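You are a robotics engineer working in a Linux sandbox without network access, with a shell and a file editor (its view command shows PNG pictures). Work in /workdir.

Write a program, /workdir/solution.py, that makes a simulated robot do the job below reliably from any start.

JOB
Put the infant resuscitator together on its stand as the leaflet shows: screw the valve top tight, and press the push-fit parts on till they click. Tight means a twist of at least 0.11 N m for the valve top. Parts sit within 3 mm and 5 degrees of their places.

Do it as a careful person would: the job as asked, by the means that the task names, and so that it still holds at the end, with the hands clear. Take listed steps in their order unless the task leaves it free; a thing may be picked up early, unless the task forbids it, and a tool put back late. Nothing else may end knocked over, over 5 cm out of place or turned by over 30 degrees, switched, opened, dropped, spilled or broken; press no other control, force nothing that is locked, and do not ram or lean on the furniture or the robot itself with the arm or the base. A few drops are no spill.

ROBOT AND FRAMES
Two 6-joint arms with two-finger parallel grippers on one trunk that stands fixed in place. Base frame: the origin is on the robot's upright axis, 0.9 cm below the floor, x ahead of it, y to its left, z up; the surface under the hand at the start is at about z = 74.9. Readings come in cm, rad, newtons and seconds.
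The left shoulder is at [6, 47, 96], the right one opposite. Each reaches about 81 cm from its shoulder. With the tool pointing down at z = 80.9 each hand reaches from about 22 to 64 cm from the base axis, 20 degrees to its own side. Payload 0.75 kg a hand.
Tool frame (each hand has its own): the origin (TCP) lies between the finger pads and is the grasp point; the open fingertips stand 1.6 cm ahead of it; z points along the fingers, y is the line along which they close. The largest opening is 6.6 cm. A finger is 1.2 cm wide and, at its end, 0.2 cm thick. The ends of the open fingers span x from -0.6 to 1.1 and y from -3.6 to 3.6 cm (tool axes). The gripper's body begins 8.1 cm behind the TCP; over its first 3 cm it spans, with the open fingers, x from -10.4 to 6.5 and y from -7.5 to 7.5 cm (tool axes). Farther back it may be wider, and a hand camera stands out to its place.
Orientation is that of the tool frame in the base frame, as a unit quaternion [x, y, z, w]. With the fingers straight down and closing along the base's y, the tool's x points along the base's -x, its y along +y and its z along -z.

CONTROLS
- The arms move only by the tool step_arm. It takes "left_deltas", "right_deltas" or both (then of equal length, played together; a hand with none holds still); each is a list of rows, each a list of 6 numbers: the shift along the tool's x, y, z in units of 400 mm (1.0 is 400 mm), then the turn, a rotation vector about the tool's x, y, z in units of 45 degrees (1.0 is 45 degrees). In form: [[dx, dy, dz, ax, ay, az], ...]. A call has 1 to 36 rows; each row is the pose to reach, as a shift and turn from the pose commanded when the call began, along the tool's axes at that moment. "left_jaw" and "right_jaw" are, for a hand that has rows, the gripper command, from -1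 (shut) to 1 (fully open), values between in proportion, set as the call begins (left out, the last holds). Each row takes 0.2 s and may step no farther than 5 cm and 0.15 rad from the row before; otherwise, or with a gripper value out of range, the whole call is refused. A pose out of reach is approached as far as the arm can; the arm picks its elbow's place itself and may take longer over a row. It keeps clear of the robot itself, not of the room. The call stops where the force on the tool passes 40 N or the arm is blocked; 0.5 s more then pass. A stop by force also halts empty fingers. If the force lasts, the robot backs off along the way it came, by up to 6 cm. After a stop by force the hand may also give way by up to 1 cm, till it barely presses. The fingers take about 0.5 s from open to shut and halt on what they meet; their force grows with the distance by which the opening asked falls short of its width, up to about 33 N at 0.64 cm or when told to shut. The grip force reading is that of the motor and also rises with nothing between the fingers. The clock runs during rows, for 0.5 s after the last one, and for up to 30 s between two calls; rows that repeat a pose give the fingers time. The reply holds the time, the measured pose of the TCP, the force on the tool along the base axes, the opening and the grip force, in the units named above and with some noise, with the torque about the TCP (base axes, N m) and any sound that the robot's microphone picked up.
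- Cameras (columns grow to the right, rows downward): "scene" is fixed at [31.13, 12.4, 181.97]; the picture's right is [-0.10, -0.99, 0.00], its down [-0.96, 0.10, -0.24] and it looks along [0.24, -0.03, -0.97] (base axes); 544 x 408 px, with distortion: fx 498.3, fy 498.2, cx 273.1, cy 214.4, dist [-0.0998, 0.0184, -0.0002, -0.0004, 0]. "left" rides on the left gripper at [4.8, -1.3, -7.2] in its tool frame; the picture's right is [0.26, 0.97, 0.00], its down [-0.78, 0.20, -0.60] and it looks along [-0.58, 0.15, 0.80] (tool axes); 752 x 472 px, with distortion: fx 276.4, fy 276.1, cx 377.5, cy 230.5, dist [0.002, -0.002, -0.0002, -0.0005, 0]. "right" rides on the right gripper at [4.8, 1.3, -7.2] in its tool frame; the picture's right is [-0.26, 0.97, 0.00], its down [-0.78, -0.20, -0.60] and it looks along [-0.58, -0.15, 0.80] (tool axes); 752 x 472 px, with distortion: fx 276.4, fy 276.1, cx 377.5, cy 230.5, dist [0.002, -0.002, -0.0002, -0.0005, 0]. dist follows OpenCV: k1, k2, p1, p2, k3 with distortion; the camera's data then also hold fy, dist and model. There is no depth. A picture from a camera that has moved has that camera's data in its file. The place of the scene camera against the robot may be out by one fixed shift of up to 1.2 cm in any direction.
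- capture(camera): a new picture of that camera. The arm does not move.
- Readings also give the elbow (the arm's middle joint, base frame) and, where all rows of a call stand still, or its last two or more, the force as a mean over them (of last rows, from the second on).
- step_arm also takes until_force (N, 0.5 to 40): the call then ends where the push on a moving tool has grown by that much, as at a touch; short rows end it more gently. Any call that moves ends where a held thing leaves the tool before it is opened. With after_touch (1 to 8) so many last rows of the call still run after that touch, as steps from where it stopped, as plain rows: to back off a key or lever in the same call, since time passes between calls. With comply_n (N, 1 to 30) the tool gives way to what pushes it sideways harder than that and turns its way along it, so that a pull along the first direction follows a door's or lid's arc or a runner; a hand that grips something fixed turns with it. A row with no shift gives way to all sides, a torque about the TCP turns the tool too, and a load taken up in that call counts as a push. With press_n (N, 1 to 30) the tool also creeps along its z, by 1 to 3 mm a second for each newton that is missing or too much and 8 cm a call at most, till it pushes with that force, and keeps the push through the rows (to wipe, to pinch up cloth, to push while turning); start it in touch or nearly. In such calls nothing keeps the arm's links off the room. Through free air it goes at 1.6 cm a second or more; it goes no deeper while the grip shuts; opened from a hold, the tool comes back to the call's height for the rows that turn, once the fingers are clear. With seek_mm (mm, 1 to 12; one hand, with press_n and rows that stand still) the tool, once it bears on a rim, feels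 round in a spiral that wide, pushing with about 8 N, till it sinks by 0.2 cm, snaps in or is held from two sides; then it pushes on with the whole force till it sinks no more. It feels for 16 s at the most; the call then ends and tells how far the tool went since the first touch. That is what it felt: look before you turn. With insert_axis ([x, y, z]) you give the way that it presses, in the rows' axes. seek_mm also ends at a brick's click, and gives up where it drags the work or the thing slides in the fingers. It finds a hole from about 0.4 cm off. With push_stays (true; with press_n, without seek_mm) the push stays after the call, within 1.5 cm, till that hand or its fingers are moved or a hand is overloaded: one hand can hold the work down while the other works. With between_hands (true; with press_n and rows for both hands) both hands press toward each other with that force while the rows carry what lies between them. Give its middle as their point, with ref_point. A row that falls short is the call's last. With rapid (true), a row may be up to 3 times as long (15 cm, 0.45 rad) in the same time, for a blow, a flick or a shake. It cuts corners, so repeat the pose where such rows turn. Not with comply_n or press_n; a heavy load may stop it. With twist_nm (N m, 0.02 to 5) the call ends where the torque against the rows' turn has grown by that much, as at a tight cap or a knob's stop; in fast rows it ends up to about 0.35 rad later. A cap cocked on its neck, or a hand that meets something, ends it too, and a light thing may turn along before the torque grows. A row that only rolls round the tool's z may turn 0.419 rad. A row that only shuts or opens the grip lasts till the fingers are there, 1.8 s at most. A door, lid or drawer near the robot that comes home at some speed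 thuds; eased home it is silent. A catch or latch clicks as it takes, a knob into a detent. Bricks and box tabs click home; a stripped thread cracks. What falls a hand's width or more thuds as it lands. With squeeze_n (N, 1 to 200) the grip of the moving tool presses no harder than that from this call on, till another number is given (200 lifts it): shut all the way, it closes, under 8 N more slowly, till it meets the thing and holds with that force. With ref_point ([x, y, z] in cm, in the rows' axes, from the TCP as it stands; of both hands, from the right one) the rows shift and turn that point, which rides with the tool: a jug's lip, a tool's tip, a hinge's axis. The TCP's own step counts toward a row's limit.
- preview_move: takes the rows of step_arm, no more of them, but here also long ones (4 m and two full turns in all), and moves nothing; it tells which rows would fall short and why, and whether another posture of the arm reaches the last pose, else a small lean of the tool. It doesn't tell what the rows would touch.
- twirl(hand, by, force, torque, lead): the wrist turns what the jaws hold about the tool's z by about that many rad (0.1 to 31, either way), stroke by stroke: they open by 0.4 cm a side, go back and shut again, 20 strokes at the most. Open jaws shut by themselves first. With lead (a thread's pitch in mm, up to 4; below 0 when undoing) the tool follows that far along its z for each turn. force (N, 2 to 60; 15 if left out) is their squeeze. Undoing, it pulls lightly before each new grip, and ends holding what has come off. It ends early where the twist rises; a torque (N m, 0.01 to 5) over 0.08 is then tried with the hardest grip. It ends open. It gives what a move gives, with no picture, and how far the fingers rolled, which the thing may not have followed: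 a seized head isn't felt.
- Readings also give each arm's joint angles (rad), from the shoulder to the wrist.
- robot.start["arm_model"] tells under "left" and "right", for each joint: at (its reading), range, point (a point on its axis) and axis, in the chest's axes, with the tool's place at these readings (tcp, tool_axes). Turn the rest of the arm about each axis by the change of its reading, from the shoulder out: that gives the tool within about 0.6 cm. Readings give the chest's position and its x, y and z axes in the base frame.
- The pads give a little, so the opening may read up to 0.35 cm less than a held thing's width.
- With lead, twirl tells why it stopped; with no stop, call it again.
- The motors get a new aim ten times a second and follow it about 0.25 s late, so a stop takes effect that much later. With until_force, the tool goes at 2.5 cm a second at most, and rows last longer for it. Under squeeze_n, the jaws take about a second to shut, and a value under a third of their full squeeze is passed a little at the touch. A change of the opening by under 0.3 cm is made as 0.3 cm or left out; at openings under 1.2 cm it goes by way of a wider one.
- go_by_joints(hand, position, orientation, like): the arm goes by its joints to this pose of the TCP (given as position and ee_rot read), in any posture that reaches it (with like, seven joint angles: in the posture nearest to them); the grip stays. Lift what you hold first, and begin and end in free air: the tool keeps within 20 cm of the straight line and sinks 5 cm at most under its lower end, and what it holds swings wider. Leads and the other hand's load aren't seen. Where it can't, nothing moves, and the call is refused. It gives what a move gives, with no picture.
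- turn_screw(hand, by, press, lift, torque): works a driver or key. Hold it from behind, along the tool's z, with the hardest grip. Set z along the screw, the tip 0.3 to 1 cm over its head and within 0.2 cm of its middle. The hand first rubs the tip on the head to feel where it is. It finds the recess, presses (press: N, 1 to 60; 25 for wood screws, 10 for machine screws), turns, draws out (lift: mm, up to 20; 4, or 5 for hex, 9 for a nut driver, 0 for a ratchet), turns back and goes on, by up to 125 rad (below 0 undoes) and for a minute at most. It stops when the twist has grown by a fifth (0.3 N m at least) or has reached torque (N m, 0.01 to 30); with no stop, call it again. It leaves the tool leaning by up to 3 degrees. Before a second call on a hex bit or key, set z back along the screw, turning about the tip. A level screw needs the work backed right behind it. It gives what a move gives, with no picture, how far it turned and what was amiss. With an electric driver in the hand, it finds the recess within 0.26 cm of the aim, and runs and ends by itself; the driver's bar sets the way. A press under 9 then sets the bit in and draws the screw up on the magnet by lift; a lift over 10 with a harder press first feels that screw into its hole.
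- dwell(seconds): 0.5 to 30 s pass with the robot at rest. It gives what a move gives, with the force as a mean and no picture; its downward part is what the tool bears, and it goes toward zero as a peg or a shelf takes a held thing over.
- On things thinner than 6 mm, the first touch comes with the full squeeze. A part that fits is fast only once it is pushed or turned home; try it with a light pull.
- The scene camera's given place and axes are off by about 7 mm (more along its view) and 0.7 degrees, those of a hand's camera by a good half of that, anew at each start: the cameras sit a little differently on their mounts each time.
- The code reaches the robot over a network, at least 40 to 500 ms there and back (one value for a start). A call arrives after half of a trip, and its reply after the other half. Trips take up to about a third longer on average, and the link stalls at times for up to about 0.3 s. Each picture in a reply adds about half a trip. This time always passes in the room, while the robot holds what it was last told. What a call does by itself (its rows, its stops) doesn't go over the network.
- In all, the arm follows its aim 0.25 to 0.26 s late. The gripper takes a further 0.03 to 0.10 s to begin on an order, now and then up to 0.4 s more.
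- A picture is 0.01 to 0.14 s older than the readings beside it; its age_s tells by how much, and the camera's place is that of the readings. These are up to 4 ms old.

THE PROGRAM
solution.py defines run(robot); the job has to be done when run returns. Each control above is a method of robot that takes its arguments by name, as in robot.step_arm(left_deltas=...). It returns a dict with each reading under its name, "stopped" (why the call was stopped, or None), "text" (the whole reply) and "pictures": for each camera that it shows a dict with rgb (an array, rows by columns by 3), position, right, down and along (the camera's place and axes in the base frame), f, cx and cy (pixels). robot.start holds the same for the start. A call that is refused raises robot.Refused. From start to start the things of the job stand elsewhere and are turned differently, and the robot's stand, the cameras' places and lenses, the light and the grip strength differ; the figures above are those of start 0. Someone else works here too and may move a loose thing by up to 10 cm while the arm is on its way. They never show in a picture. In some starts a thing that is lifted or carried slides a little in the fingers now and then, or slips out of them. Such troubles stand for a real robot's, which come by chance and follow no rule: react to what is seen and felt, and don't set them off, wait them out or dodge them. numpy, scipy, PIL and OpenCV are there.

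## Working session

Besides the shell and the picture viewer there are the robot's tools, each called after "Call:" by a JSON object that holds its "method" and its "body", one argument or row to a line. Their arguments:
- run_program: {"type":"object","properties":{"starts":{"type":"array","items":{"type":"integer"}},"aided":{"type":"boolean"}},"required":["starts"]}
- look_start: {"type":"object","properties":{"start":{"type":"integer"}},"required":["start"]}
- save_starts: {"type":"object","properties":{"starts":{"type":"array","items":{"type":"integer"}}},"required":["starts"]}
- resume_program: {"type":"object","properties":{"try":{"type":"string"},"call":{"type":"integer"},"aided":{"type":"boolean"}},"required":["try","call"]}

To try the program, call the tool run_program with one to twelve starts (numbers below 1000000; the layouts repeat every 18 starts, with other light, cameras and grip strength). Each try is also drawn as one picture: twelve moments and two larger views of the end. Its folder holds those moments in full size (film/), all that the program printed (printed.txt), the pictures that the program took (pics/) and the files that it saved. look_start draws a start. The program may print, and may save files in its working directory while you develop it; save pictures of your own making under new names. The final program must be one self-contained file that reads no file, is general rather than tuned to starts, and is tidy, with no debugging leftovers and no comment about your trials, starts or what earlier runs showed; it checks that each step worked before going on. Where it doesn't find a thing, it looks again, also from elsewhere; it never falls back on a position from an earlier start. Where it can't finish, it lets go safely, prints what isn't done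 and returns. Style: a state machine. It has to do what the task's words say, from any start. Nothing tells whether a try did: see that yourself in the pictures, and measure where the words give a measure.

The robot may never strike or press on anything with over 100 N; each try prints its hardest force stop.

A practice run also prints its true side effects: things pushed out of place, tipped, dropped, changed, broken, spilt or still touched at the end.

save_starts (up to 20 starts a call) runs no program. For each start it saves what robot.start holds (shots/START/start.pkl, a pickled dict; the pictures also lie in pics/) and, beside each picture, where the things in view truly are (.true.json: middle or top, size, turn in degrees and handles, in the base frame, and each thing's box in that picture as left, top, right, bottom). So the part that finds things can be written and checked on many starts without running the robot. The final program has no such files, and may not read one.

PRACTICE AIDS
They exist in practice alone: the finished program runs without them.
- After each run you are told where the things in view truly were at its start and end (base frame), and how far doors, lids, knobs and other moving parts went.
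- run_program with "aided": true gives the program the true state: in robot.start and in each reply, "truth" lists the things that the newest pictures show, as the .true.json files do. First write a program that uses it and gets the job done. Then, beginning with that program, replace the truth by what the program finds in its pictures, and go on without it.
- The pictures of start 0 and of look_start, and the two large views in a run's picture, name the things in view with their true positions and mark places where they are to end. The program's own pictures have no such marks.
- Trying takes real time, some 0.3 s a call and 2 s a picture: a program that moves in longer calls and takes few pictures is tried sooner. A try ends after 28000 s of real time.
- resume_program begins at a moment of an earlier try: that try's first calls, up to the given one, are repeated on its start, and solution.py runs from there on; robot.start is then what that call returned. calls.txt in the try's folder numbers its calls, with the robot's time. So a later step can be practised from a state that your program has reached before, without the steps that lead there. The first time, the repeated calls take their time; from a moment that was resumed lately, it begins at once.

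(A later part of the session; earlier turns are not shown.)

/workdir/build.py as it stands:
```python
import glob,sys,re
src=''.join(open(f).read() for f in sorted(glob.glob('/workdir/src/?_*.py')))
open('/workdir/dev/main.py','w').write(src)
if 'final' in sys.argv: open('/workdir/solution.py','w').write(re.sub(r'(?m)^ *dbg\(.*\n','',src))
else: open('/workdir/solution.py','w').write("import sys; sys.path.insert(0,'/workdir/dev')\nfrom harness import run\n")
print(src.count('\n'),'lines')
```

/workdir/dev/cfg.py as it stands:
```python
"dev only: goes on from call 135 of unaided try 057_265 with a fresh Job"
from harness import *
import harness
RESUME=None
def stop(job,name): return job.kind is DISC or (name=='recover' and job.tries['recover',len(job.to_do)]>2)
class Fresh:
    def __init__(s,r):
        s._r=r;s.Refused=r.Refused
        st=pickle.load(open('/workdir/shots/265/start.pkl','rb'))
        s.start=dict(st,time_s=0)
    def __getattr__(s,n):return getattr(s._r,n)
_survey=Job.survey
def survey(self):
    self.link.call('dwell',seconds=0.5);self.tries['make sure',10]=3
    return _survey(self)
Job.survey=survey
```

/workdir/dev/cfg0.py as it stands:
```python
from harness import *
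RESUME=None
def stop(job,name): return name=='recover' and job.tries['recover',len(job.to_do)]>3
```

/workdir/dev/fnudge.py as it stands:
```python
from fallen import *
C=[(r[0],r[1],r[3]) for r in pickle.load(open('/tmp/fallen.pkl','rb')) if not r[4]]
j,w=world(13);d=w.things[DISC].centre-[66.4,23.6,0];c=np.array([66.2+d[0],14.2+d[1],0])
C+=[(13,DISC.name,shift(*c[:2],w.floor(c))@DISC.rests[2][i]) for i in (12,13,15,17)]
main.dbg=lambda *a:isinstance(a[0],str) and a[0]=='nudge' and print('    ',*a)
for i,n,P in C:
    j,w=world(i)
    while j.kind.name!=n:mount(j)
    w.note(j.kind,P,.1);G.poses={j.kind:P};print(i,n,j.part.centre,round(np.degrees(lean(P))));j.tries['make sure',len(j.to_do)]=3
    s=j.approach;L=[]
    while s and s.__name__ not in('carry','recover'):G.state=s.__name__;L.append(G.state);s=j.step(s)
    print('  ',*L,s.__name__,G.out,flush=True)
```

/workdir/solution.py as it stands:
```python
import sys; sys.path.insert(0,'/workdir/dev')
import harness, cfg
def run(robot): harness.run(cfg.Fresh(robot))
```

```bash
cd /workdir && cp dev/final_v5.py solution.py; awk '/STATE pick/{c++} c>=1' runs/060_start265/log.txt | grep -v "see .* \(stand\|lip\|press\|exhaust\|valve\|membr\|face\|bag\|intake disc\)" | cut -c1-200 | head -120
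```

```text
50 STATE pick intake housing t 539 cpu 54
50 STATE nudge intake housing t 539 cpu 54
50    dbg nudge left False inf 0.3 [  0.   -51.57   0.  ] [12.13 12.29 11.71 11.15 10.62] [0. 0. 0. 0. 0. 0.]
50    dbg nudge right False inf 0.3 [  0.   -51.57   0.  ] [12.13 12.29 11.71 11.15 10.62] [0. 0. 0. 0. 0. 0.]
50    dbg nudge left True inf 0.3 [  0.   -51.57   0.  ] [12.13 12.29 11.71 11.15 10.62] [0. 0. 0. 0. 0. 0.]
50    dbg nudge right True 28.21 1.7 [200.    -0.    51.57] [12.13 11.44 10.75 10.05  9.36] [ 0.66  1.1   0.97  0.12  0.18 -0.14]
52    see right intake housing q 0.56 sh 0.76 d 15 moved [0.12 0.03 0.04] err [0.12 0.42 0.24] tilt 68.4/68
53    line right miss [-0.04  0.13 -0.04] q [ 0.67  1.06  0.97  0.06  0.21 -0.08] dq [ 1.4  2.6 -2.6  5.2 -1.8 -8.1] lean 52
54    see right intake housing q 0.59 sh 1.00 d 14 moved [0.04 0.01 0.02] err [0.15 0.43 0.26] tilt 68.4/68
56    line right miss [-0.17  0.17  0.02] q [ 0.67  1.1   0.96  0.05  0.19 -0.06] dq [ 3.4 -1.3  0.6 -1.1  2.7  0. ] lean 51
59    jaw right (0, 6) gap 0.04 force 0.0
61    line right miss [-0.32 -0.15 -0.84] q [ 0.68  1.    1.19  0.14  0.06 -0.14] dq [ 1.   8.9  5.3 11.4 -0.1 -5.8] lean 52
62    jaw right (6.6,) gap 6.61 force 0.1
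63    line right miss [-0.16  0.05 -0.59] q [ 0.69  0.91  1.22  0.05  0.14 -0.06] dq [ 1.6 10.  -3.9  6.8  3.8 -9.4] lean 51
63 STATE approach intake housing t 577 cpu 55
65   !! MOVED intake housing [62.8, -0.4, 75.5] [64.0, -0.8, 75.5] 68
65    see right intake housing q 0.29 sh 1.00 d 25 moved [0. 0. 0.] err [-3.87 -0.2   0.26] tilt 68.4/68
65    dbg guess intake housing 0.73 [64.04 -0.41 75.73] 68.7
65    found intake housing [64.04 -0.41 75.73] tilt 69 true [64.0, -0.8, 75.5] 68
65    see right intake housing q 0.77 sh 1.00 d 26 moved [0.06 0.12 0.01] err [0.11 0.48 0.24] tilt 68.7/68
65 STATE approach intake housing t 581 cpu 57
67    see right intake housing q 0.67 sh 1.00 d 24 moved [-0.05  0.02 -0.01] err [0.05 0.5  0.23] tilt 68.6/68
67 STATE pick intake housing t 586 cpu 57
67 STATE nudge intake housing t 586 cpu 57
67    dbg nudge left False inf 0.3 [  0.   -51.57   0.  ] [11.72 11.15 10.59 10.07  9.57] [0. 0. 0. 0. 0. 0.]
67    dbg nudge right False inf 0.3 [  0.   -51.57   0.  ] [11.72 11.15 10.59 10.07  9.57] [0. 0. 0. 0. 0. 0.]
67    dbg nudge left True 27.49 0.3 [160.    -0.    51.57] [11.72 12.44 12.16 11.81 11.47] [-0.67  1.16  0.89 -0.07  0.19  0.08]
67    dbg nudge right True inf 0.3 [  0.   -51.57   0.  ] [11.72 11.15 10.59 10.07  9.57] [0. 0. 0. 0. 0. 0.]
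72    see left intake housing q 0.57 sh 1.00 d 12 moved [-0.02 -0.19 -0.07] err [0.03 0.31 0.17] tilt 68.6/68
73    line left miss [-0.07  0.09 -0.13] q [-0.67  1.12  0.91  0.02  0.22 -0.02] dq [ -0.6  -0.1   0.3  14.2   7.6 -14.3] lean 52
74    see left intake housing q 0.53 sh 1.00 d 10 moved [-0.01 -0.06 -0.  ] err [0.02 0.25 0.16] tilt 68.6/68
76    line left miss [ 0.03 -0.02 -0.04] q [-0.67  1.17  0.88  0.01  0.2  -0.01] dq [  2.1   3.   -6.4 -37.    5.5  40.5] lean 52
77    jaw left (0, 6) gap 2.55 force 3.8
79    line left miss [ 0.18  0.04 -0.25] q [-0.68  1.06  1.12 -0.01  0.06  0.  ] dq [  2.3   9.3  -8.8 -12.4  -2.7   7.9] lean 52
80    jaw left (6.6,) gap 6.61 force 0.1
81 PRINT nudge: something is in the left arm's way
81 STATE recover intake housing t 641 cpu 58
87   !! MOVED intake housing [64.0, -0.8, 75.5] [62.4, 0.8, 75.5] 68
88 STATE calibrate intake housing t 668 cpu 59
105 STATE choose_spot intake housing t 725 cpu 62
105    dbg [44.81 -8.83] [42.81 -6.83] 65.21 54.48 19.89 9.91
105 STATE approach intake housing t 725 cpu 62
108    see right intake housing q 0.27 sh 1.00 d 27 moved [0. 0. 0.] err [ 1.65 -1.33  0.21] tilt 68.6/68
108    dbg guess intake housing 0.6 [62.34  1.39 75.72] 68.7
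108    found intake housing [62.34  1.39 75.72] tilt 69 true [62.4, 0.8, 75.5] 68
108    see right intake housing q 0.66 sh 1.00 d 26 moved [ 0.01  0.08 -0.01] err [-0.04  0.65  0.22] tilt 68.7/68
108 STATE approach intake housing t 736 cpu 65
113    see left intake housing q 0.74 sh 1.00 d 25 moved [ 0.12 -0.53 -0.01] err [0.09 0.12 0.21] tilt 68.6/68
113 STATE pick intake housing t 760 cpu 66
113    dbg hold left 22.1 120.0 0.0 [-0.68  1.13  0.92 -0.09  0.19  0.1 ]
115    see left intake housing q 0.65 sh 0.59 d 10 moved [-0.07  0.1   0.03] err [0.02 0.23 0.24] tilt 68.6/68
116    line left miss [-0.07 -0.01  0.  ] q [-0.68  1.08  0.96 -0.1   0.21  0.11] dq [-0.8 -2.   3.6  1.1 -0.9 -3.6] lean 51
117    see left intake housing q 0.56 sh 1.00 d 8 moved [ 0.02 -0.05 -0.  ] err [0.04 0.18 0.24] tilt 68.6/68
118    line left miss [-0.08  0.04 -0.08] q [-0.68  1.12  0.94 -0.09  0.18  0.1 ] dq [ -1.   -1.9   6.3  11.9  -3.7 -14.9] lean 51
122    line left miss [-0.07  0.12 -0.28] q [-0.68  1.13  0.93 -0.12  0.19  0.13] dq [  1.8   2.2   2.9 -19.5   0.1  17.6] lean 51
124    line left miss [-0.03  0.08 -0.19] q [-0.68  1.13  0.93 -0.1   0.19  0.12] dq [ 0.6  2.1  0.6 -0.5  1.   1.4] lean 51
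129    jaw left (0, 6) gap 4.26 force 7.3
130    jaw left (0,) gap 4.22 force 31.0
131    line left miss [-0.33  0.09 -1.04] q [-0.68  1.04  0.96 -0.09  0.27  0.1 ] dq [-1.7 10.9  6.9 -4.  -3.2  2.6] lean 51
132    see left intake housing q 0.55 sh 0.93 d 7 moved [ 0.03 -0.04 -0.05] err [0.18 0.23 0.15] tilt 69.9/69
132 STATE carry intake housing t 793 cpu 66
132 STATE put_down intake housing t 793 cpu 66
132    dbg pd 115.25 5.0 min 60.25
135    line left miss [ 0.06 -0.02 -0.01] q [-0.45  0.71  1.44  0.08  1.04 -2.24] dq [ 1.9  1.3 -2.3 -4.4 -0.1  1.9] lean 5
136    jaw left (6.4,) gap 6.38 force 0.1
137    line left miss [ 0.18 -0.13 -0.05] q [-0.46  0.65  1.4   0.08  1.14 -2.24] dq [-2.5  2.8 -3.3  4.6 -6.  -5.2] lean 5
137 STATE choose_spot intake housing t 813 cpu 67
137    dbg [44.81 -8.81] [42.81 -6.81] 65.18 54.49 19.82 9.89
137 STATE approach intake housing t 813 cpu 67
140   !! MOVED intake housing [61.8, 0.6, 79.5] [49.8, 27.1, 76.1] 123
140    see left intake housing q 0.75 sh 1.00 d 19 moved [-0.01  0.08 -0.03] err [ 0.24 -0.01  0.22] tilt 122.7/123
140 STATE pick intake housing t 822 cpu 68
140    dbg hold left 16.85 -70.0 0.0 [-0.08  0.73  1.82  1.79 -0.91 -0.75]
143    see left intake housing q 0.60 sh 0.77 d 13 moved [-0.05  0.08 -0.04] err [0.19 0.07 0.18] tilt 122.7/123
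144    line left miss [0.13 0.1  0.05] q [-0.07  0.67  1.83  1.83 -0.92 -0.81] dq [ 1.4 -0.7 -5.1  8.6  1.  -7.6] lean 53
145    see left intake housing q 0.39 sh 1.00 d 12 moved [-0.01  0.02  0.01] err [0.18 0.09 0.19] tilt 122.7/123
146    line left miss [ 0.09  0.03 -0.03] q [-0.07  0.72  1.83  1.79 -0.91 -0.75] dq [ 0.1  0.6 -1.5 -0.4  2.8 -0.2] lean 53
149    jaw left (0, 6) gap 4.26 force 7.0
150    jaw left (0,) gap 4.22 force 30.0
151    line left miss [-0.06 -0.   -0.05] q [-0.08  0.59  1.85  1.88 -0.94 -0.87] dq [-1.4 -0.9  0.8  4.7  2.6 -6.5] lean 53
152    see left intake housing q 0.47 sh 0.93 d 12 moved [ 0.01  0.01 -0.  ] err [0.14 0.18 0.13] tilt 121.4/122
152 STATE carry intake housing t 855 cpu 69
152 STATE put_down intake housing t 855 cpu 69
152    dbg pd 14.03 -55.0 min 14.03
155    line left miss [-0.01  0.07 -0.09] q [-0.05  0.58  2.2  -1.86  0.8  -0.43] dq [ 1.3  1.5 -0.5  2.2 -1.8 -1.1] lean 55
156    jaw left (6.4,) gap 6.38 force 0.1
157    line left miss [-0.16 -0.13 -0.07] q [ 0.03  0.44  2.28 -1.73  0.82 -0.52] dq [-4.7 -1.4  4.2 -3.1 -3.3  3.1] lean 55
157 STATE choose_spot intake housing t 884 cpu 71
157    dbg [44.79 -8.78] [42.79 -6.78] 65.16 54.5 19.71 9.83
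157 STATE approach intake housing t 884 cpu 71
160   !! MOVED intake housing [49.7, 27.0, 81.1] [46.4, 30.3, 77.0] 0
160    see left intake housing q 0.70 sh 1.00 d 22 moved [-0.51  0.34 -0.01] err [0.07 0.08 0.2 ] tilt 0.0/0
160 STATE pick intake housing t 894 cpu 71
160    dbg hold left 0.74 35.0 0.0 [-0.15  0.49  2.06 -1.17  0.56  2.03]
163    see left intake housing q 0.67 sh 0.95 d 15 moved [ 0.01  0.09 -0.02] err [0.08 0.17 0.18] tilt 0.0/0
164    line left miss [-0.    0.18 -0.05] q [-0.15  0.43  2.06 -1.08  0.58  1.93] dq [ 3.3  0.3 -0.3  8.   0.4 -6.3] lean 35
165    see left intake housing q 0.66 sh 1.00 d 13 moved [ 0.01  0.01 -0.02] err [0.09 0.19 0.17] tilt 0.1/0
167    line left miss [ 0.13 -0.    0.07] q [-0.15  0.48  2.06 -1.18  0.56  2.04] dq [  1.   -0.5   0.1 -10.9  -1.4  11.7] lean 35
172    jaw left (0, 6) gap 4.33 force 4.7
173    jaw left (0,) gap 4.22 force 32.1
174    line left miss [-0.    0.07 -0.08] q [-0.15  0.35  2.06 -0.97  0.62  1.8 ] dq [ -2.2   1.3  -4.3  20.4  -0.9 -18.5] lean 35
175    see left intake housing q 0.62 sh 0.93 d 11 moved [ 0.01 -0.02 -0.03] err [0.23 0.21 0.15] tilt 1.6/0
175 STATE carry intake housing t 931 cpu 73
179 STATE align intake housing t 954 cpu 73
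180    see left intake housing q 0.69 sh 0.93 d 11 moved [-0.  0. -0.] err [0.08 0.19 0.14] tilt 0.4/2
182    see right intake housing q 0.68 sh 0.83 d 18 moved [0.02 0.03 0.02] err [0.11 0.21 0.14] tilt 0.1/2
183    see left intake housing q 0.69 sh 0.93 d 11 moved [-0. -0. -0.] err [0.06 0.17 0.15] tilt 0.2/2
184    line left miss [ 0.12 -0.19  0.58] q [-0.96  0.95  0.94 -0.03  0.67  0.05] dq [-0.6 -6.2 -3.3  2.4 -2.1 -4.4] lean 33
185    see right intake housing q 0.67 sh 0.78 d 18 moved [0.02 0.01 0.01] err [0.08 0.14 0.15] tilt 0.4/1
186    see left intake housing q 0.70 sh 0.93 d 11 moved [-0.  0. -0.] err [0.11 0.16 0.15] tilt 0.5/1
186 STATE insert intake housing t 957 cpu 74
188    line left miss [-0.17  0.27 -0.55] q [-0.96  0.96  0.96 -0.03  0.67  0.05] dq [-0.2  2.  10.4  2.2 -0.2 -4. ] lean 33
188    dbg lower 0 [ 0.13 -0.33  2.5 ] 4.22 1.3
193    line left miss [-0.09  0.1  -0.02] q [-0.96  0.96  0.96 -0.04  0.65  0.06] dq [-0.4 -3.6  6.6  0.7  0.2  0.3] lean 33
193    dbg lower 0 [ 0.07 -0.12  2.18] 4.22 3.6
196    line left miss [ 0.07 -0.04 -0.07] q [-0.95  0.98  0.94 -0.04  0.65  0.06] dq [ 0.9  4.5 -6.3 -2.2  1.6  1.9] lean 33
196    dbg lower 0 [-0.06  0.06  1.81] 4.22 1.7
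197    see left intake housing q 0.62 sh 0.85 d 11 moved [-0.01  0.01  0.01] err [0.11 0.19 0.11] tilt 0.2/2
198    see right intake housing q 0.64 sh 0.58 d 18 moved [ 0.   -0.02 -0.04] err [0.12 0.17 0.07] tilt 0.7/2
199    see left intake housing q 0.62 sh 0.85 d 11 moved [-0.  0.  0.] err [0.09 0.15 0.08] tilt 0.6/2
```

View /workdir/runs/060_start265/film.png

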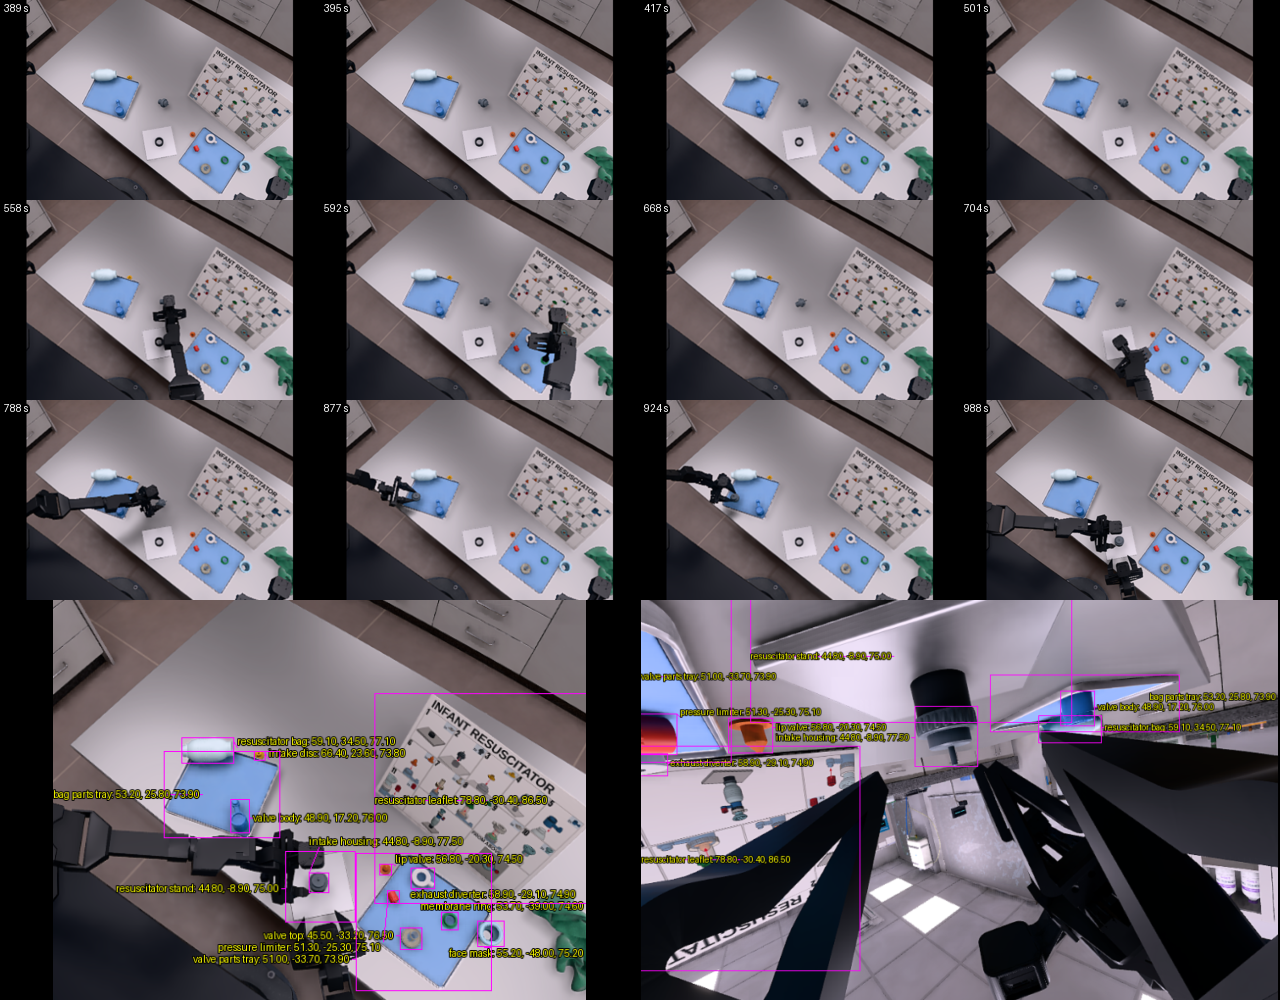

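```bash
cd /workdir && cp dev/cfg0.py dev/cfg.py && python build.py final && python /tmp/lint.py; awk 'length>120' solution.py; grep -n "dbg\|truth\|open(" solution.py; diff dev/final_v5.py solution.py; cd dev; ls /tmp/fallen.pkl && OMP_NUM_THREADS=1 timeout 250 python fnudge.py | grep -v "^     " | cut -c1-170
```

```text
2603 lines
unused local carry {'effects'}
undefined set()
unused global []
unused attr set()
2169,2173c2169,2173
<     def nudge(self):
<         """Slides a part that the fingers cannot get round a little way, to a freer or nearer place."""
<         hand, kind, part = self.hand, self.kind, self.part
<         spot, opening = np.r_[part.centre[:2], self.world.floor(part.centre) + 0.7], kind.size / 2
<         bearing, run_up, yaw, tilt = grid(YAWS[::2], (1.2, 2.5), np.arange(-0.9, 1, 0.3), np.arange(0, 1.1, 0.1))
---
>     def plan_slide(self, hand, pinch, opening):
>         """The cost, first and last tool pose, posture and direction of the best way to slide the part."""
>         kind, part = self.kind, self.part
>         spot = np.r_[part.centre[:2], self.world.floor(part.centre) + 0.7]
>         bearing, share, yaw, tilt = grid(YAWS[::2], (0.3, 1, 1.7), np.arange(-0.9, 1, 0.3), np.arange(0, 1.15, 0.1))
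2175d2174
<         rear = (ways @ (put(part.pose, kind.skin) - spot).T).min(1)
2177c2176,2182
<         starts, ends = (shift(*(spot + ways * far[:, None]).T) @ tools for far in (rear - run_up, rear + NUDGE))
---
>         if pinch:
>             contacts, run_up = put(part.pose, np.outer(share, kind.centre)), 0.0
>             contacts[:, 2] = contacts[:, 2].clip(spot[2])
>         else:
>             rear = (ways @ (put(part.pose, kind.skin) - spot).T).min(1, keepdims=True)
>             contacts, run_up = spot + rear * ways, 0.9 + share[:, None]
>         starts, ends = (shift(*(contacts + far * ways).T) @ tools for far in (-run_up, NUDGE))
2179a2185
>         cost += 3 * pinch * np.abs(tools[:, :3, 1] @ part.pose[:3, 2])
2186c2192,2205
<         if np.isinf(cost[best]) or not self.may_try("nudge", 3):
---
>         return cost[best], starts[best], ends[best], q[best], ways[best]
> 
>     def nudge(self):
>         """Slides a part that cannot be gripped properly a little way, to a freer or nearer place.
> 
>         The fingertips push it from behind or, where they do not get there, pinch it on its axis and draw it along.
>         """
>         kind, part = self.kind, self.part
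>         for pinch, opening in ((False, kind.size / 2), (True, min(2 * kind.size + 1, OPEN))):
>             plans = [(*self.plan_slide(hand, pinch, opening), hand) for hand in self.hands]
>             cost, start, end, q, way, hand = min(plans, key=lambda plan: plan[0])
>             if np.isfinite(cost):
>                 break
>         if np.isinf(cost) or not self.may_try("nudge", 4):
2188,2189c2207,2213
<         self.reach(hand, part, inv(part.pose) @ starts[best], q[best], opening)
<         hand.line(ends[best], 0.1)
---
>         self.hand = hand
>         hand.other.park()
>         self.reach(hand, part, inv(part.pose) @ start, q, opening)
>         if pinch:
>             hand.arm.set_jaw(0, GENTLY)
>         hand.line(end, 0.1)
>         hand.arm.set_jaw(opening)
2191c2215
<         self.world.note(kind, shift(*NUDGE * ways[best]) @ part.pose, 1.0)
---
>         self.world.note(kind, shift(*NUDGE * way) @ part.pose, 1.0)
/tmp/fallen.pkl
4 pressure limiter [ 66.71 -28.26  74.96] 146
   approach pick nudge approach pick nudge approach pick nudge approach pick carry []
6 valve body [59.73  5.77 76.92] 90
   approach pick nudge approach pick nudge approach pick nudge approach pick nudge recover ['nudge: the valve body can be neither taken nor slid where it is']
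9 valve body [40.87  5.25 75.33] 90
   approach pick nudge approach pick carry []
11 valve body [47.8   3.26 76.03] 90
   approach pick nudge approach pick carry []
11 valve body [56.9   9.01 76.03] 90
   approach pick nudge approach pick nudge recover ['nudge: the valve body is no longer where it was']
13 intake disc [63.77  4.06 74.28] 180
   approach pick carry []
13 pressure limiter [49.47 -5.87 75.89] 90
   approach pick nudge approach pick nudge approach pick carry []
13 intake disc [66.06 13.88 74.54] 129
   approach pick nudge approach pick carry []
13 intake disc [66.06 13.88 74.54] 129
   approach pick nudge approach pick carry []
13 intake disc [66.06 13.88 74.54] 129
   approach pick nudge approach pick carry []
13 intake disc [66.06 13.88 74.54] 129
   approach pick nudge approach pick carry []
```

```bash
cd /workdir/dev && time OMP_NUM_THREADS=1 python sim.py 'range(18)' '[0]' | cut -c1-200
```

```text
(0, 0) [41.  5.] way(0.8, 0):hold_body p:rter
(1, 0) [35. -9.] p:body
(3, 0) [38. -3.] p:body way(0.8, 0):hold_body
(4, 0) [39. -4.] p:iter
(6, 0) [44. -8.] p:body
(7, 0) [38.  3.] way(0.8, 0):hold_body p:iter
(8, 0) [40.  5.] way(0.8, 0):hold_body
(9, 0) [39. -4.] way(0.8, 0):hold_body
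(10, 0) [37.  2.] way(0.8, 0):hold_body way(0.8, 15):approach
(12, 0) [38.  2.] way(0.8, 0):approach p:rter
(14, 0) [38.  3.] way(0.8, 15):approach
(17, 0) [40. -4.] way(0.8, 0):carry p:body way(0.8, 15):hold_body
cpu 29.995826934999997
real	4m22.734s
user	8m20.155s
sys	0m0.171s
```

```bash
cd /workdir && python build.py final && cp solution.py dev/final_v6.py && rm -rf dev/src_v6 && cp -r src dev/src_v6 && head -c 600 solution.py && ls runs | tail -3
```

```text
2603 lines
"""Puts the infant resuscitator together on its stand.

Lengths are in cm, angles in rad.  A pose is a 4 x 4 matrix; a small change of a pose is six numbers,
a shift and then a rotation vector.  The state machine is the class Job at the end of the file.
"""
import collections
import contextlib
import functools
import itertools
from dataclasses import dataclass

import cv2
import numpy as np
from scipy.optimize import linear_sum_assignment
from scipy.spatial import ConvexHull, cKDTree
from scipy.spatial.transform import Rotation


# --------------------------------------------------------------057_start273
059_start265
060_start265
```

Call:
{"method": "run_program", "body": {
  "starts": [274,275,276,277,278,279,280,281,282,283,284,285]
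}}

```text
start 274: the program ran to its end; ended at 1655 s after 820 calls; force stops 0; side effects: none; picture: runs/061_start274/film.png
truly, at the start (base frame, cm): resuscitator stand middle [52.1, 1.8, 75.4], turned -72.0 degrees; intake housing middle [54.7, 17.6, 76.6], turned 129.0 degrees; intake disc middle [43.6, 24.9, 75.0], turned 149.0 degrees; lip valve middle [57.5, -17.0, 75.7], turned 177.0 degrees; membrane ring middle [60.7, -21.9, 74.9], turned 107.0 degrees; resuscitator bag middle [38.6, 32.0, 77.5], turned -79.0 degrees; valve body middle [55.4, 37.4, 76.4], turned -7.0 degrees; valve top middle [48.2, -28.4, 76.9], turned -80.0 degrees; exhaust diverter middle [61.6, -35.0, 75.2], turned 6.0 degrees; face mask middle [39.1, -16.7, 75.6], turned -5.0 degrees; pressure limiter middle [66.3, -29.5, 74.6], turned -79.0 degrees; valve parts tray middle [53.6, -27.4, 74.3], turned -80.0 degrees; bag parts tray middle [47.8, 31.3, 74.3], turned -67.0 degrees
truly, at the end (base frame, cm): resuscitator stand middle [39.8, -3.5, 75.4], turned -71.0 degrees; resuscitator bag middle [39.8, -3.6, 84.9], turned 115.0 degrees; valve body middle [40.5, -5.4, 92.2], turned -70.0 degrees; valve top middle [39.8, -3.6, 95.7], turned -45.0 degrees; exhaust diverter middle [39.6, -3.0, 95.5], turned -70.0 degrees; face mask middle [39.8, -3.6, 98.3], turned -77.0 degrees; pressure limiter middle [41.6, -8.2, 94.2], turned -77.0 degrees; bag parts tray middle [47.8, 31.3, 74.3], turned -67.0 degrees; valve parts tray middle [53.5, -27.4, 74.3], turned -80.0 degrees
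pick: the bag is no longer where it was
The resuscitator is put together.

start 275: the program ran to its end; ended at 2286 s after 1007 calls; force stops 0; side effects: none; picture: runs/061_start275/film.png
truly, at the start (base frame, cm): resuscitator stand middle [50.6, -10.1, 74.8], turned 47.0 degrees; intake housing middle [60.4, 25.3, 76.0], turned 1.0 degrees; intake disc middle [43.6, 20.9, 74.4], turned 97.0 degrees; lip valve middle [52.7, -41.4, 74.3], turned 66.0 degrees; membrane ring middle [26.8, -31.9, 73.6], turned 39.0 degrees; resuscitator bag middle [50.8, 24.4, 80.3], turned -80.0 degrees; valve body middle [55.9, 15.2, 75.8], turned -9.0 degrees; valve top middle [38.4, -24.4, 76.3], turned 109.0 degrees; exhaust diverter middle [44.6, -31.5, 74.7], turned -128.0 degrees; face mask middle [44.0, -50.2, 75.0], turned -117.0 degrees; pressure limiter middle [51.2, -33.6, 74.9], turned -38.0 degrees; valve parts tray middle [41.8, -33.5, 73.7], turned -103.0 degrees; resuscitator leaflet middle [75.6, -33.0, 86.3], turned -93.0 degrees; bag parts tray middle [46.6, 19.1, 73.7], turned -80.0 degrees; theatre towel middle [53.8, -68.5, 75.2], its own corners [[51.5, -70.3, 73.1], [47.0, -78.4, 76.2], [56.1, -76.0, 76.8], [59.1, -61.6, 73.1]], 19% lying open
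truly, at the end (base frame, cm): resuscitator stand middle [35.8, -5.0, 74.8], turned 53.0 degrees; intake housing middle [35.8, -4.9, 77.3], turned -92.0 degrees; resuscitator bag middle [35.8, -4.9, 84.3], turned -111.0 degrees; valve body middle [34.6, -6.5, 91.6], turned -128.0 degrees; valve top middle [35.8, -4.9, 95.1], turned 138.0 degrees; exhaust diverter middle [36.2, -4.5, 94.9], turned -128.0 degrees; face mask middle [35.8, -4.9, 97.8], turned -141.0 degrees; pressure limiter middle [32.7, -8.9, 93.6], turned -110.0 degrees; valve parts tray middle [41.8, -33.5, 73.7], turned -103.0 degrees; theatre towel middle [53.8, -68.5, 75.2], its own corners [[51.5, -70.3, 73.1], [47.0, -78.4, 76.2], [56.1, -76.0, 76.8], [59.1, -61.6, 73.1]], 19% lying open; bag parts tray middle [46.6, 19.1, 73.7], turned -80.0 degrees
The resuscitator is put together.

start 276: the program ran to its end; ended at 1708 s after 859 calls; force stops 0; side effects: none; picture: runs/061_start276/film.png
truly, at the start (base frame, cm): resuscitator stand middle [58.3, -12.0, 76.6], turned -53.0 degrees; intake housing middle [53.8, 22.5, 78.6], turned 177.0 degrees; intake disc middle [55.1, 30.0, 76.2], turned -144.0 degrees; lip valve middle [56.6, -31.4, 76.0], turned 40.0 degrees; membrane ring middle [36.1, -39.2, 76.1], turned -24.0 degrees; resuscitator bag middle [71.5, 28.1, 78.7], turned 76.0 degrees; valve body middle [65.9, 18.7, 77.6], turned 86.0 degrees; valve top middle [36.7, -33.5, 78.1], turned -109.0 degrees; exhaust diverter middle [40.7, -26.6, 76.4], turned -33.0 degrees; face mask middle [43.8, -39.3, 77.6], turned 10.0 degrees; pressure limiter middle [50.7, -50.3, 75.8], turned -145.0 degrees; valve parts tray middle [41.8, -35.3, 75.5], turned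 -109.0 degrees; bag parts tray middle [62.2, 24.3, 75.5], turned -101.0 degrees; resuscitator leaflet middle [78.5, -31.6, 88.0], turned -113.0 degrees
truly, at the end (base frame, cm): resuscitator stand middle [42.1, -6.2, 76.6], turned -47.0 degrees; resuscitator bag middle [42.1, -6.2, 86.1], turned 136.0 degrees; valve body middle [40.6, -7.6, 93.4], turned -136.0 degrees; valve top middle [42.1, -6.2, 96.9], turned -173.0 degrees; exhaust diverter middle [42.5, -5.8, 96.6], turned -136.0 degrees; face mask middle [42.1, -6.2, 99.5], turned -39.0 degrees; pressure limiter middle [38.5, -9.7, 95.4], turned 152.0 degrees; valve parts tray middle [41.8, -35.3, 75.5], turned -109.0 degrees; theatre towel middle [54.3, -67.3, 77.0], its own corners [[51.8, -68.7, 74.8], [46.4, -76.3, 78.0], [55.8, -75.0, 78.5], [60.3, -60.9, 74.8]], 19% lying open
pick: the lip valve is no longer where it was
The resuscitator is put together.

start 277: the program ran to its end; ended at 2165 s after 934 calls; force stops 0; side effects: none; picture: runs/061_start277/film.png
truly, at the start (base frame, cm): resuscitator stand middle [50.8, 3.3, 75.0], turned -25.0 degrees; intake housing middle [39.9, 26.8, 77.0], turned -101.0 degrees; intake disc middle [28.9, 25.4, 73.8], turned -40.0 degrees; lip valve middle [57.4, -25.8, 75.2], turned 6.0 degrees; membrane ring middle [50.9, -35.2, 74.5], turned -76.0 degrees; resuscitator bag middle [39.0, 35.9, 77.1], turned 145.0 degrees; valve body middle [50.3, 26.6, 76.0], turned -13.0 degrees; valve top middle [49.2, -28.2, 76.5], turned -76.0 degrees; exhaust diverter middle [55.6, -19.3, 74.8], turned -122.0 degrees; face mask middle [43.0, -34.1, 75.2], turned 20.0 degrees; pressure limiter middle [66.2, -21.3, 74.2], turned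 113.0 degrees; valve parts tray middle [54.6, -26.9, 73.9], turned -76.0 degrees; bag parts tray middle [43.5, 28.6, 73.9], turned -79.0 degrees; resuscitator leaflet middle [76.8, -7.5, 86.4], turned -79.0 degrees
truly, at the end (base frame, cm): resuscitator stand middle [38.7, 2.8, 75.0], turned -30.0 degrees; intake housing middle [38.7, 2.7, 77.5], turned 166.0 degrees; resuscitator bag middle [38.7, 2.7, 84.5], turned 85.0 degrees; valve body middle [37.7, 1.0, 91.8], turned -120.0 degrees; valve top middle [38.7, 2.7, 95.3], turned -106.0 degrees; exhaust diverter middle [39.0, 3.2, 95.1], turned -118.0 degrees; face mask middle [38.7, 2.7, 97.9], turned -25.0 degrees; pressure limiter middle [36.3, -1.6, 93.8], turned -42.0 degrees; bag parts tray middle [43.5, 28.6, 73.9], turned -79.0 degrees; valve parts tray middle [54.6, -26.9, 73.9], turned -76.0 degrees
press_home: the exhaust diverter is no longer where it was
The resuscitator is put together.

start 278: the program ran to its end; ended at 1529 s after 760 calls; force stops 0; side effects: none; picture: runs/061_start278/film.png
truly, at the start (base frame, cm): resuscitator stand middle [50.4, 1.2, 76.8], turned 68.0 degrees; intake housing middle [37.2, 42.6, 78.0], turned 44.0 degrees; intake disc middle [61.8, 20.8, 75.6], turned 177.0 degrees; lip valve middle [41.1, -14.7, 76.2], turned -4.0 degrees; membrane ring middle [43.3, -38.1, 76.3], turned -175.0 degrees; resuscitator bag middle [45.4, 31.5, 78.9], turned -9.0 degrees; valve body middle [51.5, 24.6, 77.8], turned -98.0 degrees; valve top middle [44.3, -31.7, 78.3], turned -82.0 degrees; exhaust diverter middle [51.3, -22.4, 76.6], turned 162.0 degrees; face mask middle [55.3, -40.4, 77.8], turned -123.0 degrees; pressure limiter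 middle [44.6, -21.6, 76.8], turned 145.0 degrees; valve parts tray middle [49.8, -30.9, 75.7], turned -82.0 degrees; bag parts tray middle [48.3, 30.6, 75.7], turned -98.0 degrees
truly, at the end (base frame, cm): resuscitator stand middle [40.3, 4.0, 76.8], turned 68.0 degrees; intake housing middle [40.3, 4.0, 79.3], turned 145.0 degrees; resuscitator bag middle [40.3, 4.0, 86.3], turned 128.0 degrees; valve body middle [39.5, 2.2, 93.6], turned -113.0 degrees; valve top middle [40.3, 4.0, 97.1], turned -123.0 degrees; exhaust diverter middle [40.6, 4.5, 96.9], turned -114.0 degrees; face mask middle [40.3, 4.0, 99.7], turned -141.0 degrees; pressure limiter middle [38.3, -0.6, 95.6], turned -148.0 degrees; bag parts tray middle [48.3, 30.6, 75.7], turned -98.0 degrees; valve parts tray middle [49.8, -30.9, 75.7], turned -82.0 degrees; theatre towel middle [65.0, -59.9, 77.2], its own corners [[62.9, -61.9, 75.0], [59.3, -70.5, 78.2], [68.1, -67.0, 78.8], [69.4, -52.4, 75.0]], 19% lying open
The resuscitator is put together.

start 279: the program ran to its end; ended at 1631 s after 759 calls; force stops 0; side effects: none; picture: runs/061_start279/film.png
truly, at the start (base frame, cm): resuscitator stand middle [47.0, -4.0, 75.3], turned -5.0 degrees; intake housing middle [32.3, 28.0, 77.3], turned 20.0 degrees; intake disc middle [47.9, 33.0, 74.9], turned -79.0 degrees; lip valve middle [22.9, -12.2, 74.7], turned -11.0 degrees; membrane ring middle [29.7, -33.5, 74.8], turned 8.0 degrees; resuscitator bag middle [63.8, 14.5, 76.6], turned 156.0 degrees; valve body middle [43.6, 23.0, 76.3], turned -87.0 degrees; valve top middle [30.1, -21.9, 76.8], turned 12.0 degrees; exhaust diverter middle [38.9, -20.2, 75.1], turned -14.0 degrees; face mask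 middle [38.6, -41.8, 75.5], turned -29.0 degrees; pressure limiter middle [44.8, -34.9, 74.5], turned 136.0 degrees; valve parts tray middle [33.2, -26.9, 74.2], turned -100.0 degrees; bag parts tray middle [42.6, 28.9, 74.2], turned -114.0 degrees; resuscitator leaflet middle [67.0, -25.9, 86.8], turned -96.0 degrees
truly, at the end (base frame, cm): resuscitator stand middle [37.4, -3.3, 75.3], turned 1.0 degrees; lip valve middle [37.3, -3.2, 94.8], turned -104.0 degrees; resuscitator bag middle [37.4, -3.2, 84.8], turned -132.0 degrees; valve body middle [37.3, -5.2, 92.1], turned -91.0 degrees; valve top middle [37.4, -3.2, 95.6], turned -75.0 degrees; exhaust diverter middle [37.4, -2.7, 95.4], turned -90.0 degrees; face mask middle [37.4, -3.2, 98.2], turned -76.0 degrees; pressure limiter middle [37.3, -8.2, 94.1], turned -136.0 degrees; theatre towel middle [45.0, -60.3, 75.7], its own corners [[42.6, -61.9, 73.5], [37.8, -69.9, 76.7], [47.0, -67.8, 77.3], [50.5, -53.5, 73.5]], 19% lying open; bag parts tray middle [42.6, 28.9, 74.2], turned -114.0 degrees; valve parts tray middle [33.2, -26.9, 74.2], turned -100.0 degrees; resuscitator leaflet middle [67.0, -25.9, 86.8], turned -96.0 degrees
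The resuscitator is put together.

start 280: the program ran to its end; ended at 1587 s after 805 calls; force stops 0; side effects: none; picture: runs/061_start280/film.png
truly, at the start (base frame, cm): resuscitator stand middle [42.9, 1.9, 76.5], turned 24.0 degrees; intake housing middle [41.5, 31.1, 78.5], turned 84.0 degrees; intake disc middle [39.9, 25.0, 76.1], turned -167.0 degrees; lip valve middle [56.7, -16.4, 76.0], turned 69.0 degrees; membrane ring middle [34.6, -35.6, 76.1], turned -81.0 degrees; resuscitator bag middle [50.7, 24.9, 78.6], turned 32.0 degrees; valve body middle [35.9, 42.6, 76.7], turned 54.0 degrees; valve top middle [30.8, -29.2, 78.0], turned 118.0 degrees; exhaust diverter middle [42.5, -26.7, 76.4], turned -102.0 degrees; face mask middle [45.6, -34.9, 77.5], turned 31.0 degrees; pressure limiter middle [55.6, -28.7, 75.8], turned -179.0 degrees; valve parts tray middle [38.9, -27.6, 75.4], turned -81.0 degrees; bag parts tray middle [45.9, 28.7, 75.4], turned -103.0 degrees; resuscitator leaflet middle [74.0, -20.4, 88.0], turned -103.0 degrees; theatre towel middle [58.0, -59.5, 77.0], its own corners [[55.8, -61.4, 74.8], [51.8, -69.8, 78.0], [60.8, -66.8, 78.5], [62.8, -52.2, 74.8]], 19% lying open
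truly, at the end (base frame, cm): resuscitator stand middle [37.6, 2.9, 76.5], turned 21.0 degrees; intake housing middle [37.7, 2.8, 79.0], turned 55.0 degrees; resuscitator bag middle [37.7, 2.8, 86.1], turned 105.0 degrees; valve body middle [38.4, 1.0, 93.4], turned -68.0 degrees; valve top middle [37.7, 2.8, 96.9], turned 22.0 degrees; exhaust diverter middle [37.5, 3.4, 96.6], turned -68.0 degrees; face mask middle [37.7, 2.8, 99.5], turned 2.0 degrees; pressure limiter middle [39.5, -1.8, 95.4], turned -95.0 degrees; bag parts tray middle [45.9, 28.7, 75.4], turned -103.0 degrees; valve parts tray middle [38.9, -27.6, 75.4], turned -81.0 degrees; theatre towel middle [58.0, -59.5, 77.0], its own corners [[55.8, -61.4, 74.8], [51.8, -69.8, 78.0], [60.8, -66.8, 78.5], [62.8, -52.2, 74.8]], 19% lying open
The resuscitator is put together.

start 281: the program ran to its end; ended at 2065 s after 718 calls; force stops 2, the hardest at 45 N; side effects: resus bag on the floor; resus body on the floor; resus lip on the floor; resus top on the floor; picture: runs/061_start281/film.png
truly, at the start (base frame, cm): resuscitator stand middle [49.6, 2.5, 76.1], turned -154.0 degrees; intake housing middle [55.3, 20.5, 78.1], turned 82.0 degrees; intake disc middle [48.4, 31.1, 75.7], turned -87.0 degrees; lip valve middle [61.3, -25.7, 76.3], turned 179.0 degrees; membrane ring middle [51.0, -40.3, 75.6], turned -172.0 degrees; resuscitator bag middle [55.8, 31.9, 78.2], turned -172.0 degrees; valve body middle [64.4, 20.2, 77.1], turned 7.0 degrees; valve top middle [44.2, -30.2, 77.6], turned -115.0 degrees; exhaust diverter middle [54.7, -25.8, 75.9], turned -119.0 degrees; face mask middle [61.5, -38.1, 77.1], turned -51.0 degrees; pressure limiter middle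 [44.1, -23.0, 76.1], turned -161.0 degrees; valve parts tray middle [52.7, -32.3, 75.0], turned -86.0 degrees; bag parts tray middle [54.1, 28.6, 75.0], turned -91.0 degrees
truly, at the end (base frame, cm): resuscitator stand middle [41.9, -4.8, 76.1], turned -149.0 degrees; intake housing middle [41.9, -4.7, 78.6], turned 54.0 degrees; intake disc middle [41.9, -4.7, 80.7], turned -127.0 degrees; membrane ring middle [51.0, -40.3, 75.6], turned -172.0 degrees; exhaust diverter middle [54.7, -25.8, 75.9], turned -119.0 degrees; face mask middle [61.5, -38.1, 77.1], turned -51.0 degrees; pressure limiter middle [43.9, -23.1, 76.1], turned -176.0 degrees; valve parts tray middle [52.7, -32.3, 75.0], turned -86.0 degrees; bag parts tray middle [54.1, 28.6, 75.0], turned -91.0 degrees; theatre towel middle [65.3, -59.4, 76.5], its own corners [[63.1, -61.3, 74.3], [59.2, -69.8, 77.5], [68.2, -66.7, 78.1], [69.9, -52.0, 74.3]], 19% lying open
screw: the right arm was stopped: stopped in row 8 (right hand): the force on the tool passed its limit at 40 N (the readings are from after the stop) (hand on the other arm); the commanded pose is now the measured one
recover: something is in the left arm's way
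mend: the right arm was stopped: stopped in row 21 (right hand): the force on the tool passed its limit at 45 N (the readings are from after the stop); the commanded pose is now the measured one
mend: the bag is no longer where it was
check: the valve top did not stay on
pick: the valve top cannot be taken where it is
check: the valve top did not stay on
check: the valve top did not stay on
check: the valve top did not stay on
check: the valve top did not stay on
check: the valve top did not stay on
Not done: mounting the valve top, mounting the membrane ring, mounting the exhaust diverter, mounting the face mask, mounting the pressure limiter

start 282: the program ran to its end; ended at 1568 s after 828 calls; force stops 0; side effects: none; picture: runs/061_start282/film.png
truly, at the start (base frame, cm): resuscitator stand middle [41.7, 14.4, 74.9], turned 20.0 degrees; intake housing middle [54.1, 26.6, 76.1], turned 160.0 degrees; intake disc middle [37.8, 46.8, 74.5], turned 50.0 degrees; lip valve middle [55.9, -19.6, 75.1], turned 71.0 degrees; membrane ring middle [50.6, -9.7, 74.4], turned -3.0 degrees; resuscitator bag middle [57.3, 42.5, 76.2], turned -10.0 degrees; valve body middle [29.9, 42.6, 75.9], turned 154.0 degrees; valve top middle [47.9, -17.5, 76.4], turned -167.0 degrees; exhaust diverter middle [61.6, -9.6, 74.7], turned 71.0 degrees; face mask middle [63.9, -25.1, 75.9], turned -158.0 degrees; pressure limiter middle [48.8, -28.2, 74.9], turned 90.0 degrees; bag parts tray middle [40.7, 38.4, 73.8], turned -85.0 degrees
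truly, at the end (base frame, cm): resuscitator stand middle [37.6, 3.2, 74.9], turned 20.0 degrees; resuscitator bag middle [37.5, 3.2, 84.4], turned 82.0 degrees; valve top middle [37.5, 3.2, 95.2], turned -145.0 degrees; exhaust diverter middle [37.4, 3.7, 95.0], turned -70.0 degrees; face mask middle [37.5, 3.2, 97.8], turned -113.0 degrees; pressure limiter middle [39.3, -1.5, 93.7], turned -122.0 degrees; bag parts tray middle [40.7, 38.4, 73.8], turned -85.0 degrees
The resuscitator is put together.

start 283: the program ran to its end; ended at 1702 s after 848 calls; force stops 0; side effects: none; picture: runs/061_start283/film.png
truly, at the start (base frame, cm): resuscitator stand middle [57.3, -2.2, 75.0], turned -50.0 degrees; intake housing middle [48.6, 29.6, 77.0], turned 83.0 degrees; intake disc middle [66.4, 23.6, 73.8], turned -14.0 degrees; lip valve middle [56.8, -20.3, 74.5], turned 113.0 degrees; membrane ring middle [53.7, -39.0, 74.6], turned 156.0 degrees; resuscitator bag middle [58.4, 34.0, 77.1], turned 125.0 degrees; valve body middle [49.1, 16.4, 76.0], turned -39.0 degrees; valve top middle [45.5, -33.2, 76.5], turned -96.0 degrees; exhaust diverter middle [58.9, -29.1, 74.9], turned 87.0 degrees; face mask middle [55.2, -48.0, 75.2], turned -144.0 degrees; pressure limiter middle [51.3, -25.3, 75.1], turned -124.0 degrees; valve parts tray middle [51.0, -33.7, 73.9], turned -96.0 degrees; bag parts tray middle [53.2, 25.8, 73.9], turned -77.0 degrees
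truly, at the end (base frame, cm): resuscitator stand middle [44.7, -8.2, 75.0], turned -47.0 degrees; intake housing middle [44.7, -8.2, 77.5], turned -20.0 degrees; lip valve middle [44.7, -8.2, 94.5], turned 86.0 degrees; resuscitator bag middle [44.7, -8.2, 84.5], turned 146.0 degrees; valve body middle [43.2, -9.5, 91.8], turned -136.0 degrees; valve top middle [44.7, -8.2, 95.3], turned 17.0 degrees; exhaust diverter middle [45.1, -7.8, 95.1], turned -136.0 degrees; face mask middle [44.7, -8.2, 97.9], turned -89.0 degrees; pressure limiter middle [41.1, -11.6, 93.8], turned -87.0 degrees; valve parts tray middle [51.0, -33.7, 73.9], turned -96.0 degrees; bag parts tray middle [53.2, 25.8, 73.9], turned -77.0 degrees
The resuscitator is put together.

start 284: the program ran to its end; ended at 1642 s after 825 calls; force stops 0; side effects: none; picture: runs/061_start284/film.png
truly, at the start (base frame, cm): resuscitator stand middle [51.3, 8.3, 76.5], turned -147.0 degrees; intake housing middle [38.3, 32.2, 78.5], turned 42.0 degrees; intake disc middle [37.7, 49.0, 76.1], turned -9.0 degrees; lip valve middle [41.6, -8.1, 76.0], turned -170.0 degrees; membrane ring middle [32.8, -29.4, 75.3], turned 21.0 degrees; resuscitator bag middle [49.6, 45.7, 78.6], turned -124.0 degrees; valve body middle [37.5, 41.9, 77.5], turned 63.0 degrees; valve top middle [40.2, -24.0, 78.0], turned -85.0 degrees; exhaust diverter middle [51.9, -14.5, 76.4], turned 145.0 degrees; face mask middle [42.4, -32.0, 77.5], turned -109.0 degrees; pressure limiter middle [59.2, -41.3, 75.8], turned 102.0 degrees; bag parts tray middle [42.6, 38.0, 75.4], turned -97.0 degrees; valve parts tray middle [45.7, -23.6, 75.4], turned -85.0 degrees
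truly, at the end (base frame, cm): resuscitator stand middle [36.9, 1.4, 76.5], turned -149.0 degrees; lip valve middle [36.9, 1.4, 96.0], turned 154.0 degrees; resuscitator bag middle [36.8, 1.4, 86.0], turned 133.0 degrees; valve body middle [37.9, -0.3, 93.3], turned -58.0 degrees; valve top middle [36.8, 1.4, 96.8], turned 26.0 degrees; exhaust diverter middle [36.5, 1.8, 96.6], turned -57.0 degrees; face mask middle [36.8, 1.4, 99.5], turned 14.0 degrees; pressure limiter middle [39.5, -2.9, 95.4], turned -31.0 degrees; bag parts tray middle [42.6, 38.0, 75.4], turned -97.0 degrees; valve parts tray middle [45.7, -23.6, 75.4], turned -85.0 degrees; theatre towel middle [63.0, -52.7, 77.0], its own corners [[61.0, -54.8, 74.8], [57.7, -63.5, 78.0], [66.4, -59.8, 78.5], [67.3, -45.1, 74.8]], 19% lying open
The resuscitator is put together.

start 285: the program ran to its end; ended at 1663 s after 815 calls; force stops 0; side effects: none; picture: runs/061_start285/film.png
truly, at the start (base frame, cm): resuscitator stand middle [41.9, -2.7, 76.1], turned 179.0 degrees; intake housing middle [63.6, 22.2, 78.1], turned -136.0 degrees; intake disc middle [48.0, 35.8, 75.7], turned -122.0 degrees; lip valve middle [34.5, -30.5, 75.6], turned 95.0 degrees; membrane ring middle [43.3, -39.6, 75.7], turned -23.0 degrees; resuscitator bag middle [56.1, 36.0, 78.3], turned -100.0 degrees; valve body middle [56.0, 21.9, 77.1], turned -29.0 degrees; valve top middle [45.4, -23.8, 77.6], turned 90.0 degrees; exhaust diverter middle [53.9, -23.0, 76.0], turned -86.0 degrees; face mask middle [59.2, -31.2, 77.1], turned -133.0 degrees; pressure limiter middle [49.0, -31.1, 76.2], turned -173.0 degrees; valve parts tray middle [50.8, -29.3, 75.0], turned -86.0 degrees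; bag parts tray middle [55.3, 27.8, 75.0], turned -77.0 degrees
truly, at the end (base frame, cm): resuscitator stand middle [38.5, -3.9, 76.1], turned -180.0 degrees; lip valve middle [38.5, -3.9, 95.6], turned -108.0 degrees; resuscitator bag middle [38.5, -3.8, 85.6], turned 75.0 degrees; valve body middle [38.5, -5.9, 92.9], turned -89.0 degrees; valve top middle [38.5, -3.9, 96.4], turned 122.0 degrees; exhaust diverter middle [38.5, -3.3, 96.2], turned -88.0 degrees; face mask middle [38.5, -3.9, 99.1], turned -91.0 degrees; pressure limiter middle [38.5, -8.9, 94.9], turned -94.0 degrees; valve parts tray middle [50.8, -29.3, 75.0], turned -86.0 degrees; bag parts tray middle [55.3, 27.8, 75.0], turned -77.0 degrees; theatre towel middle [62.3, -59.6, 76.5], its own corners [[60.1, -61.5, 74.4], [56.1, -69.9, 77.5], [65.1, -66.9, 78.1], [67.0, -52.3, 74.4]], 19% lying open
The resuscitator is put together.
```

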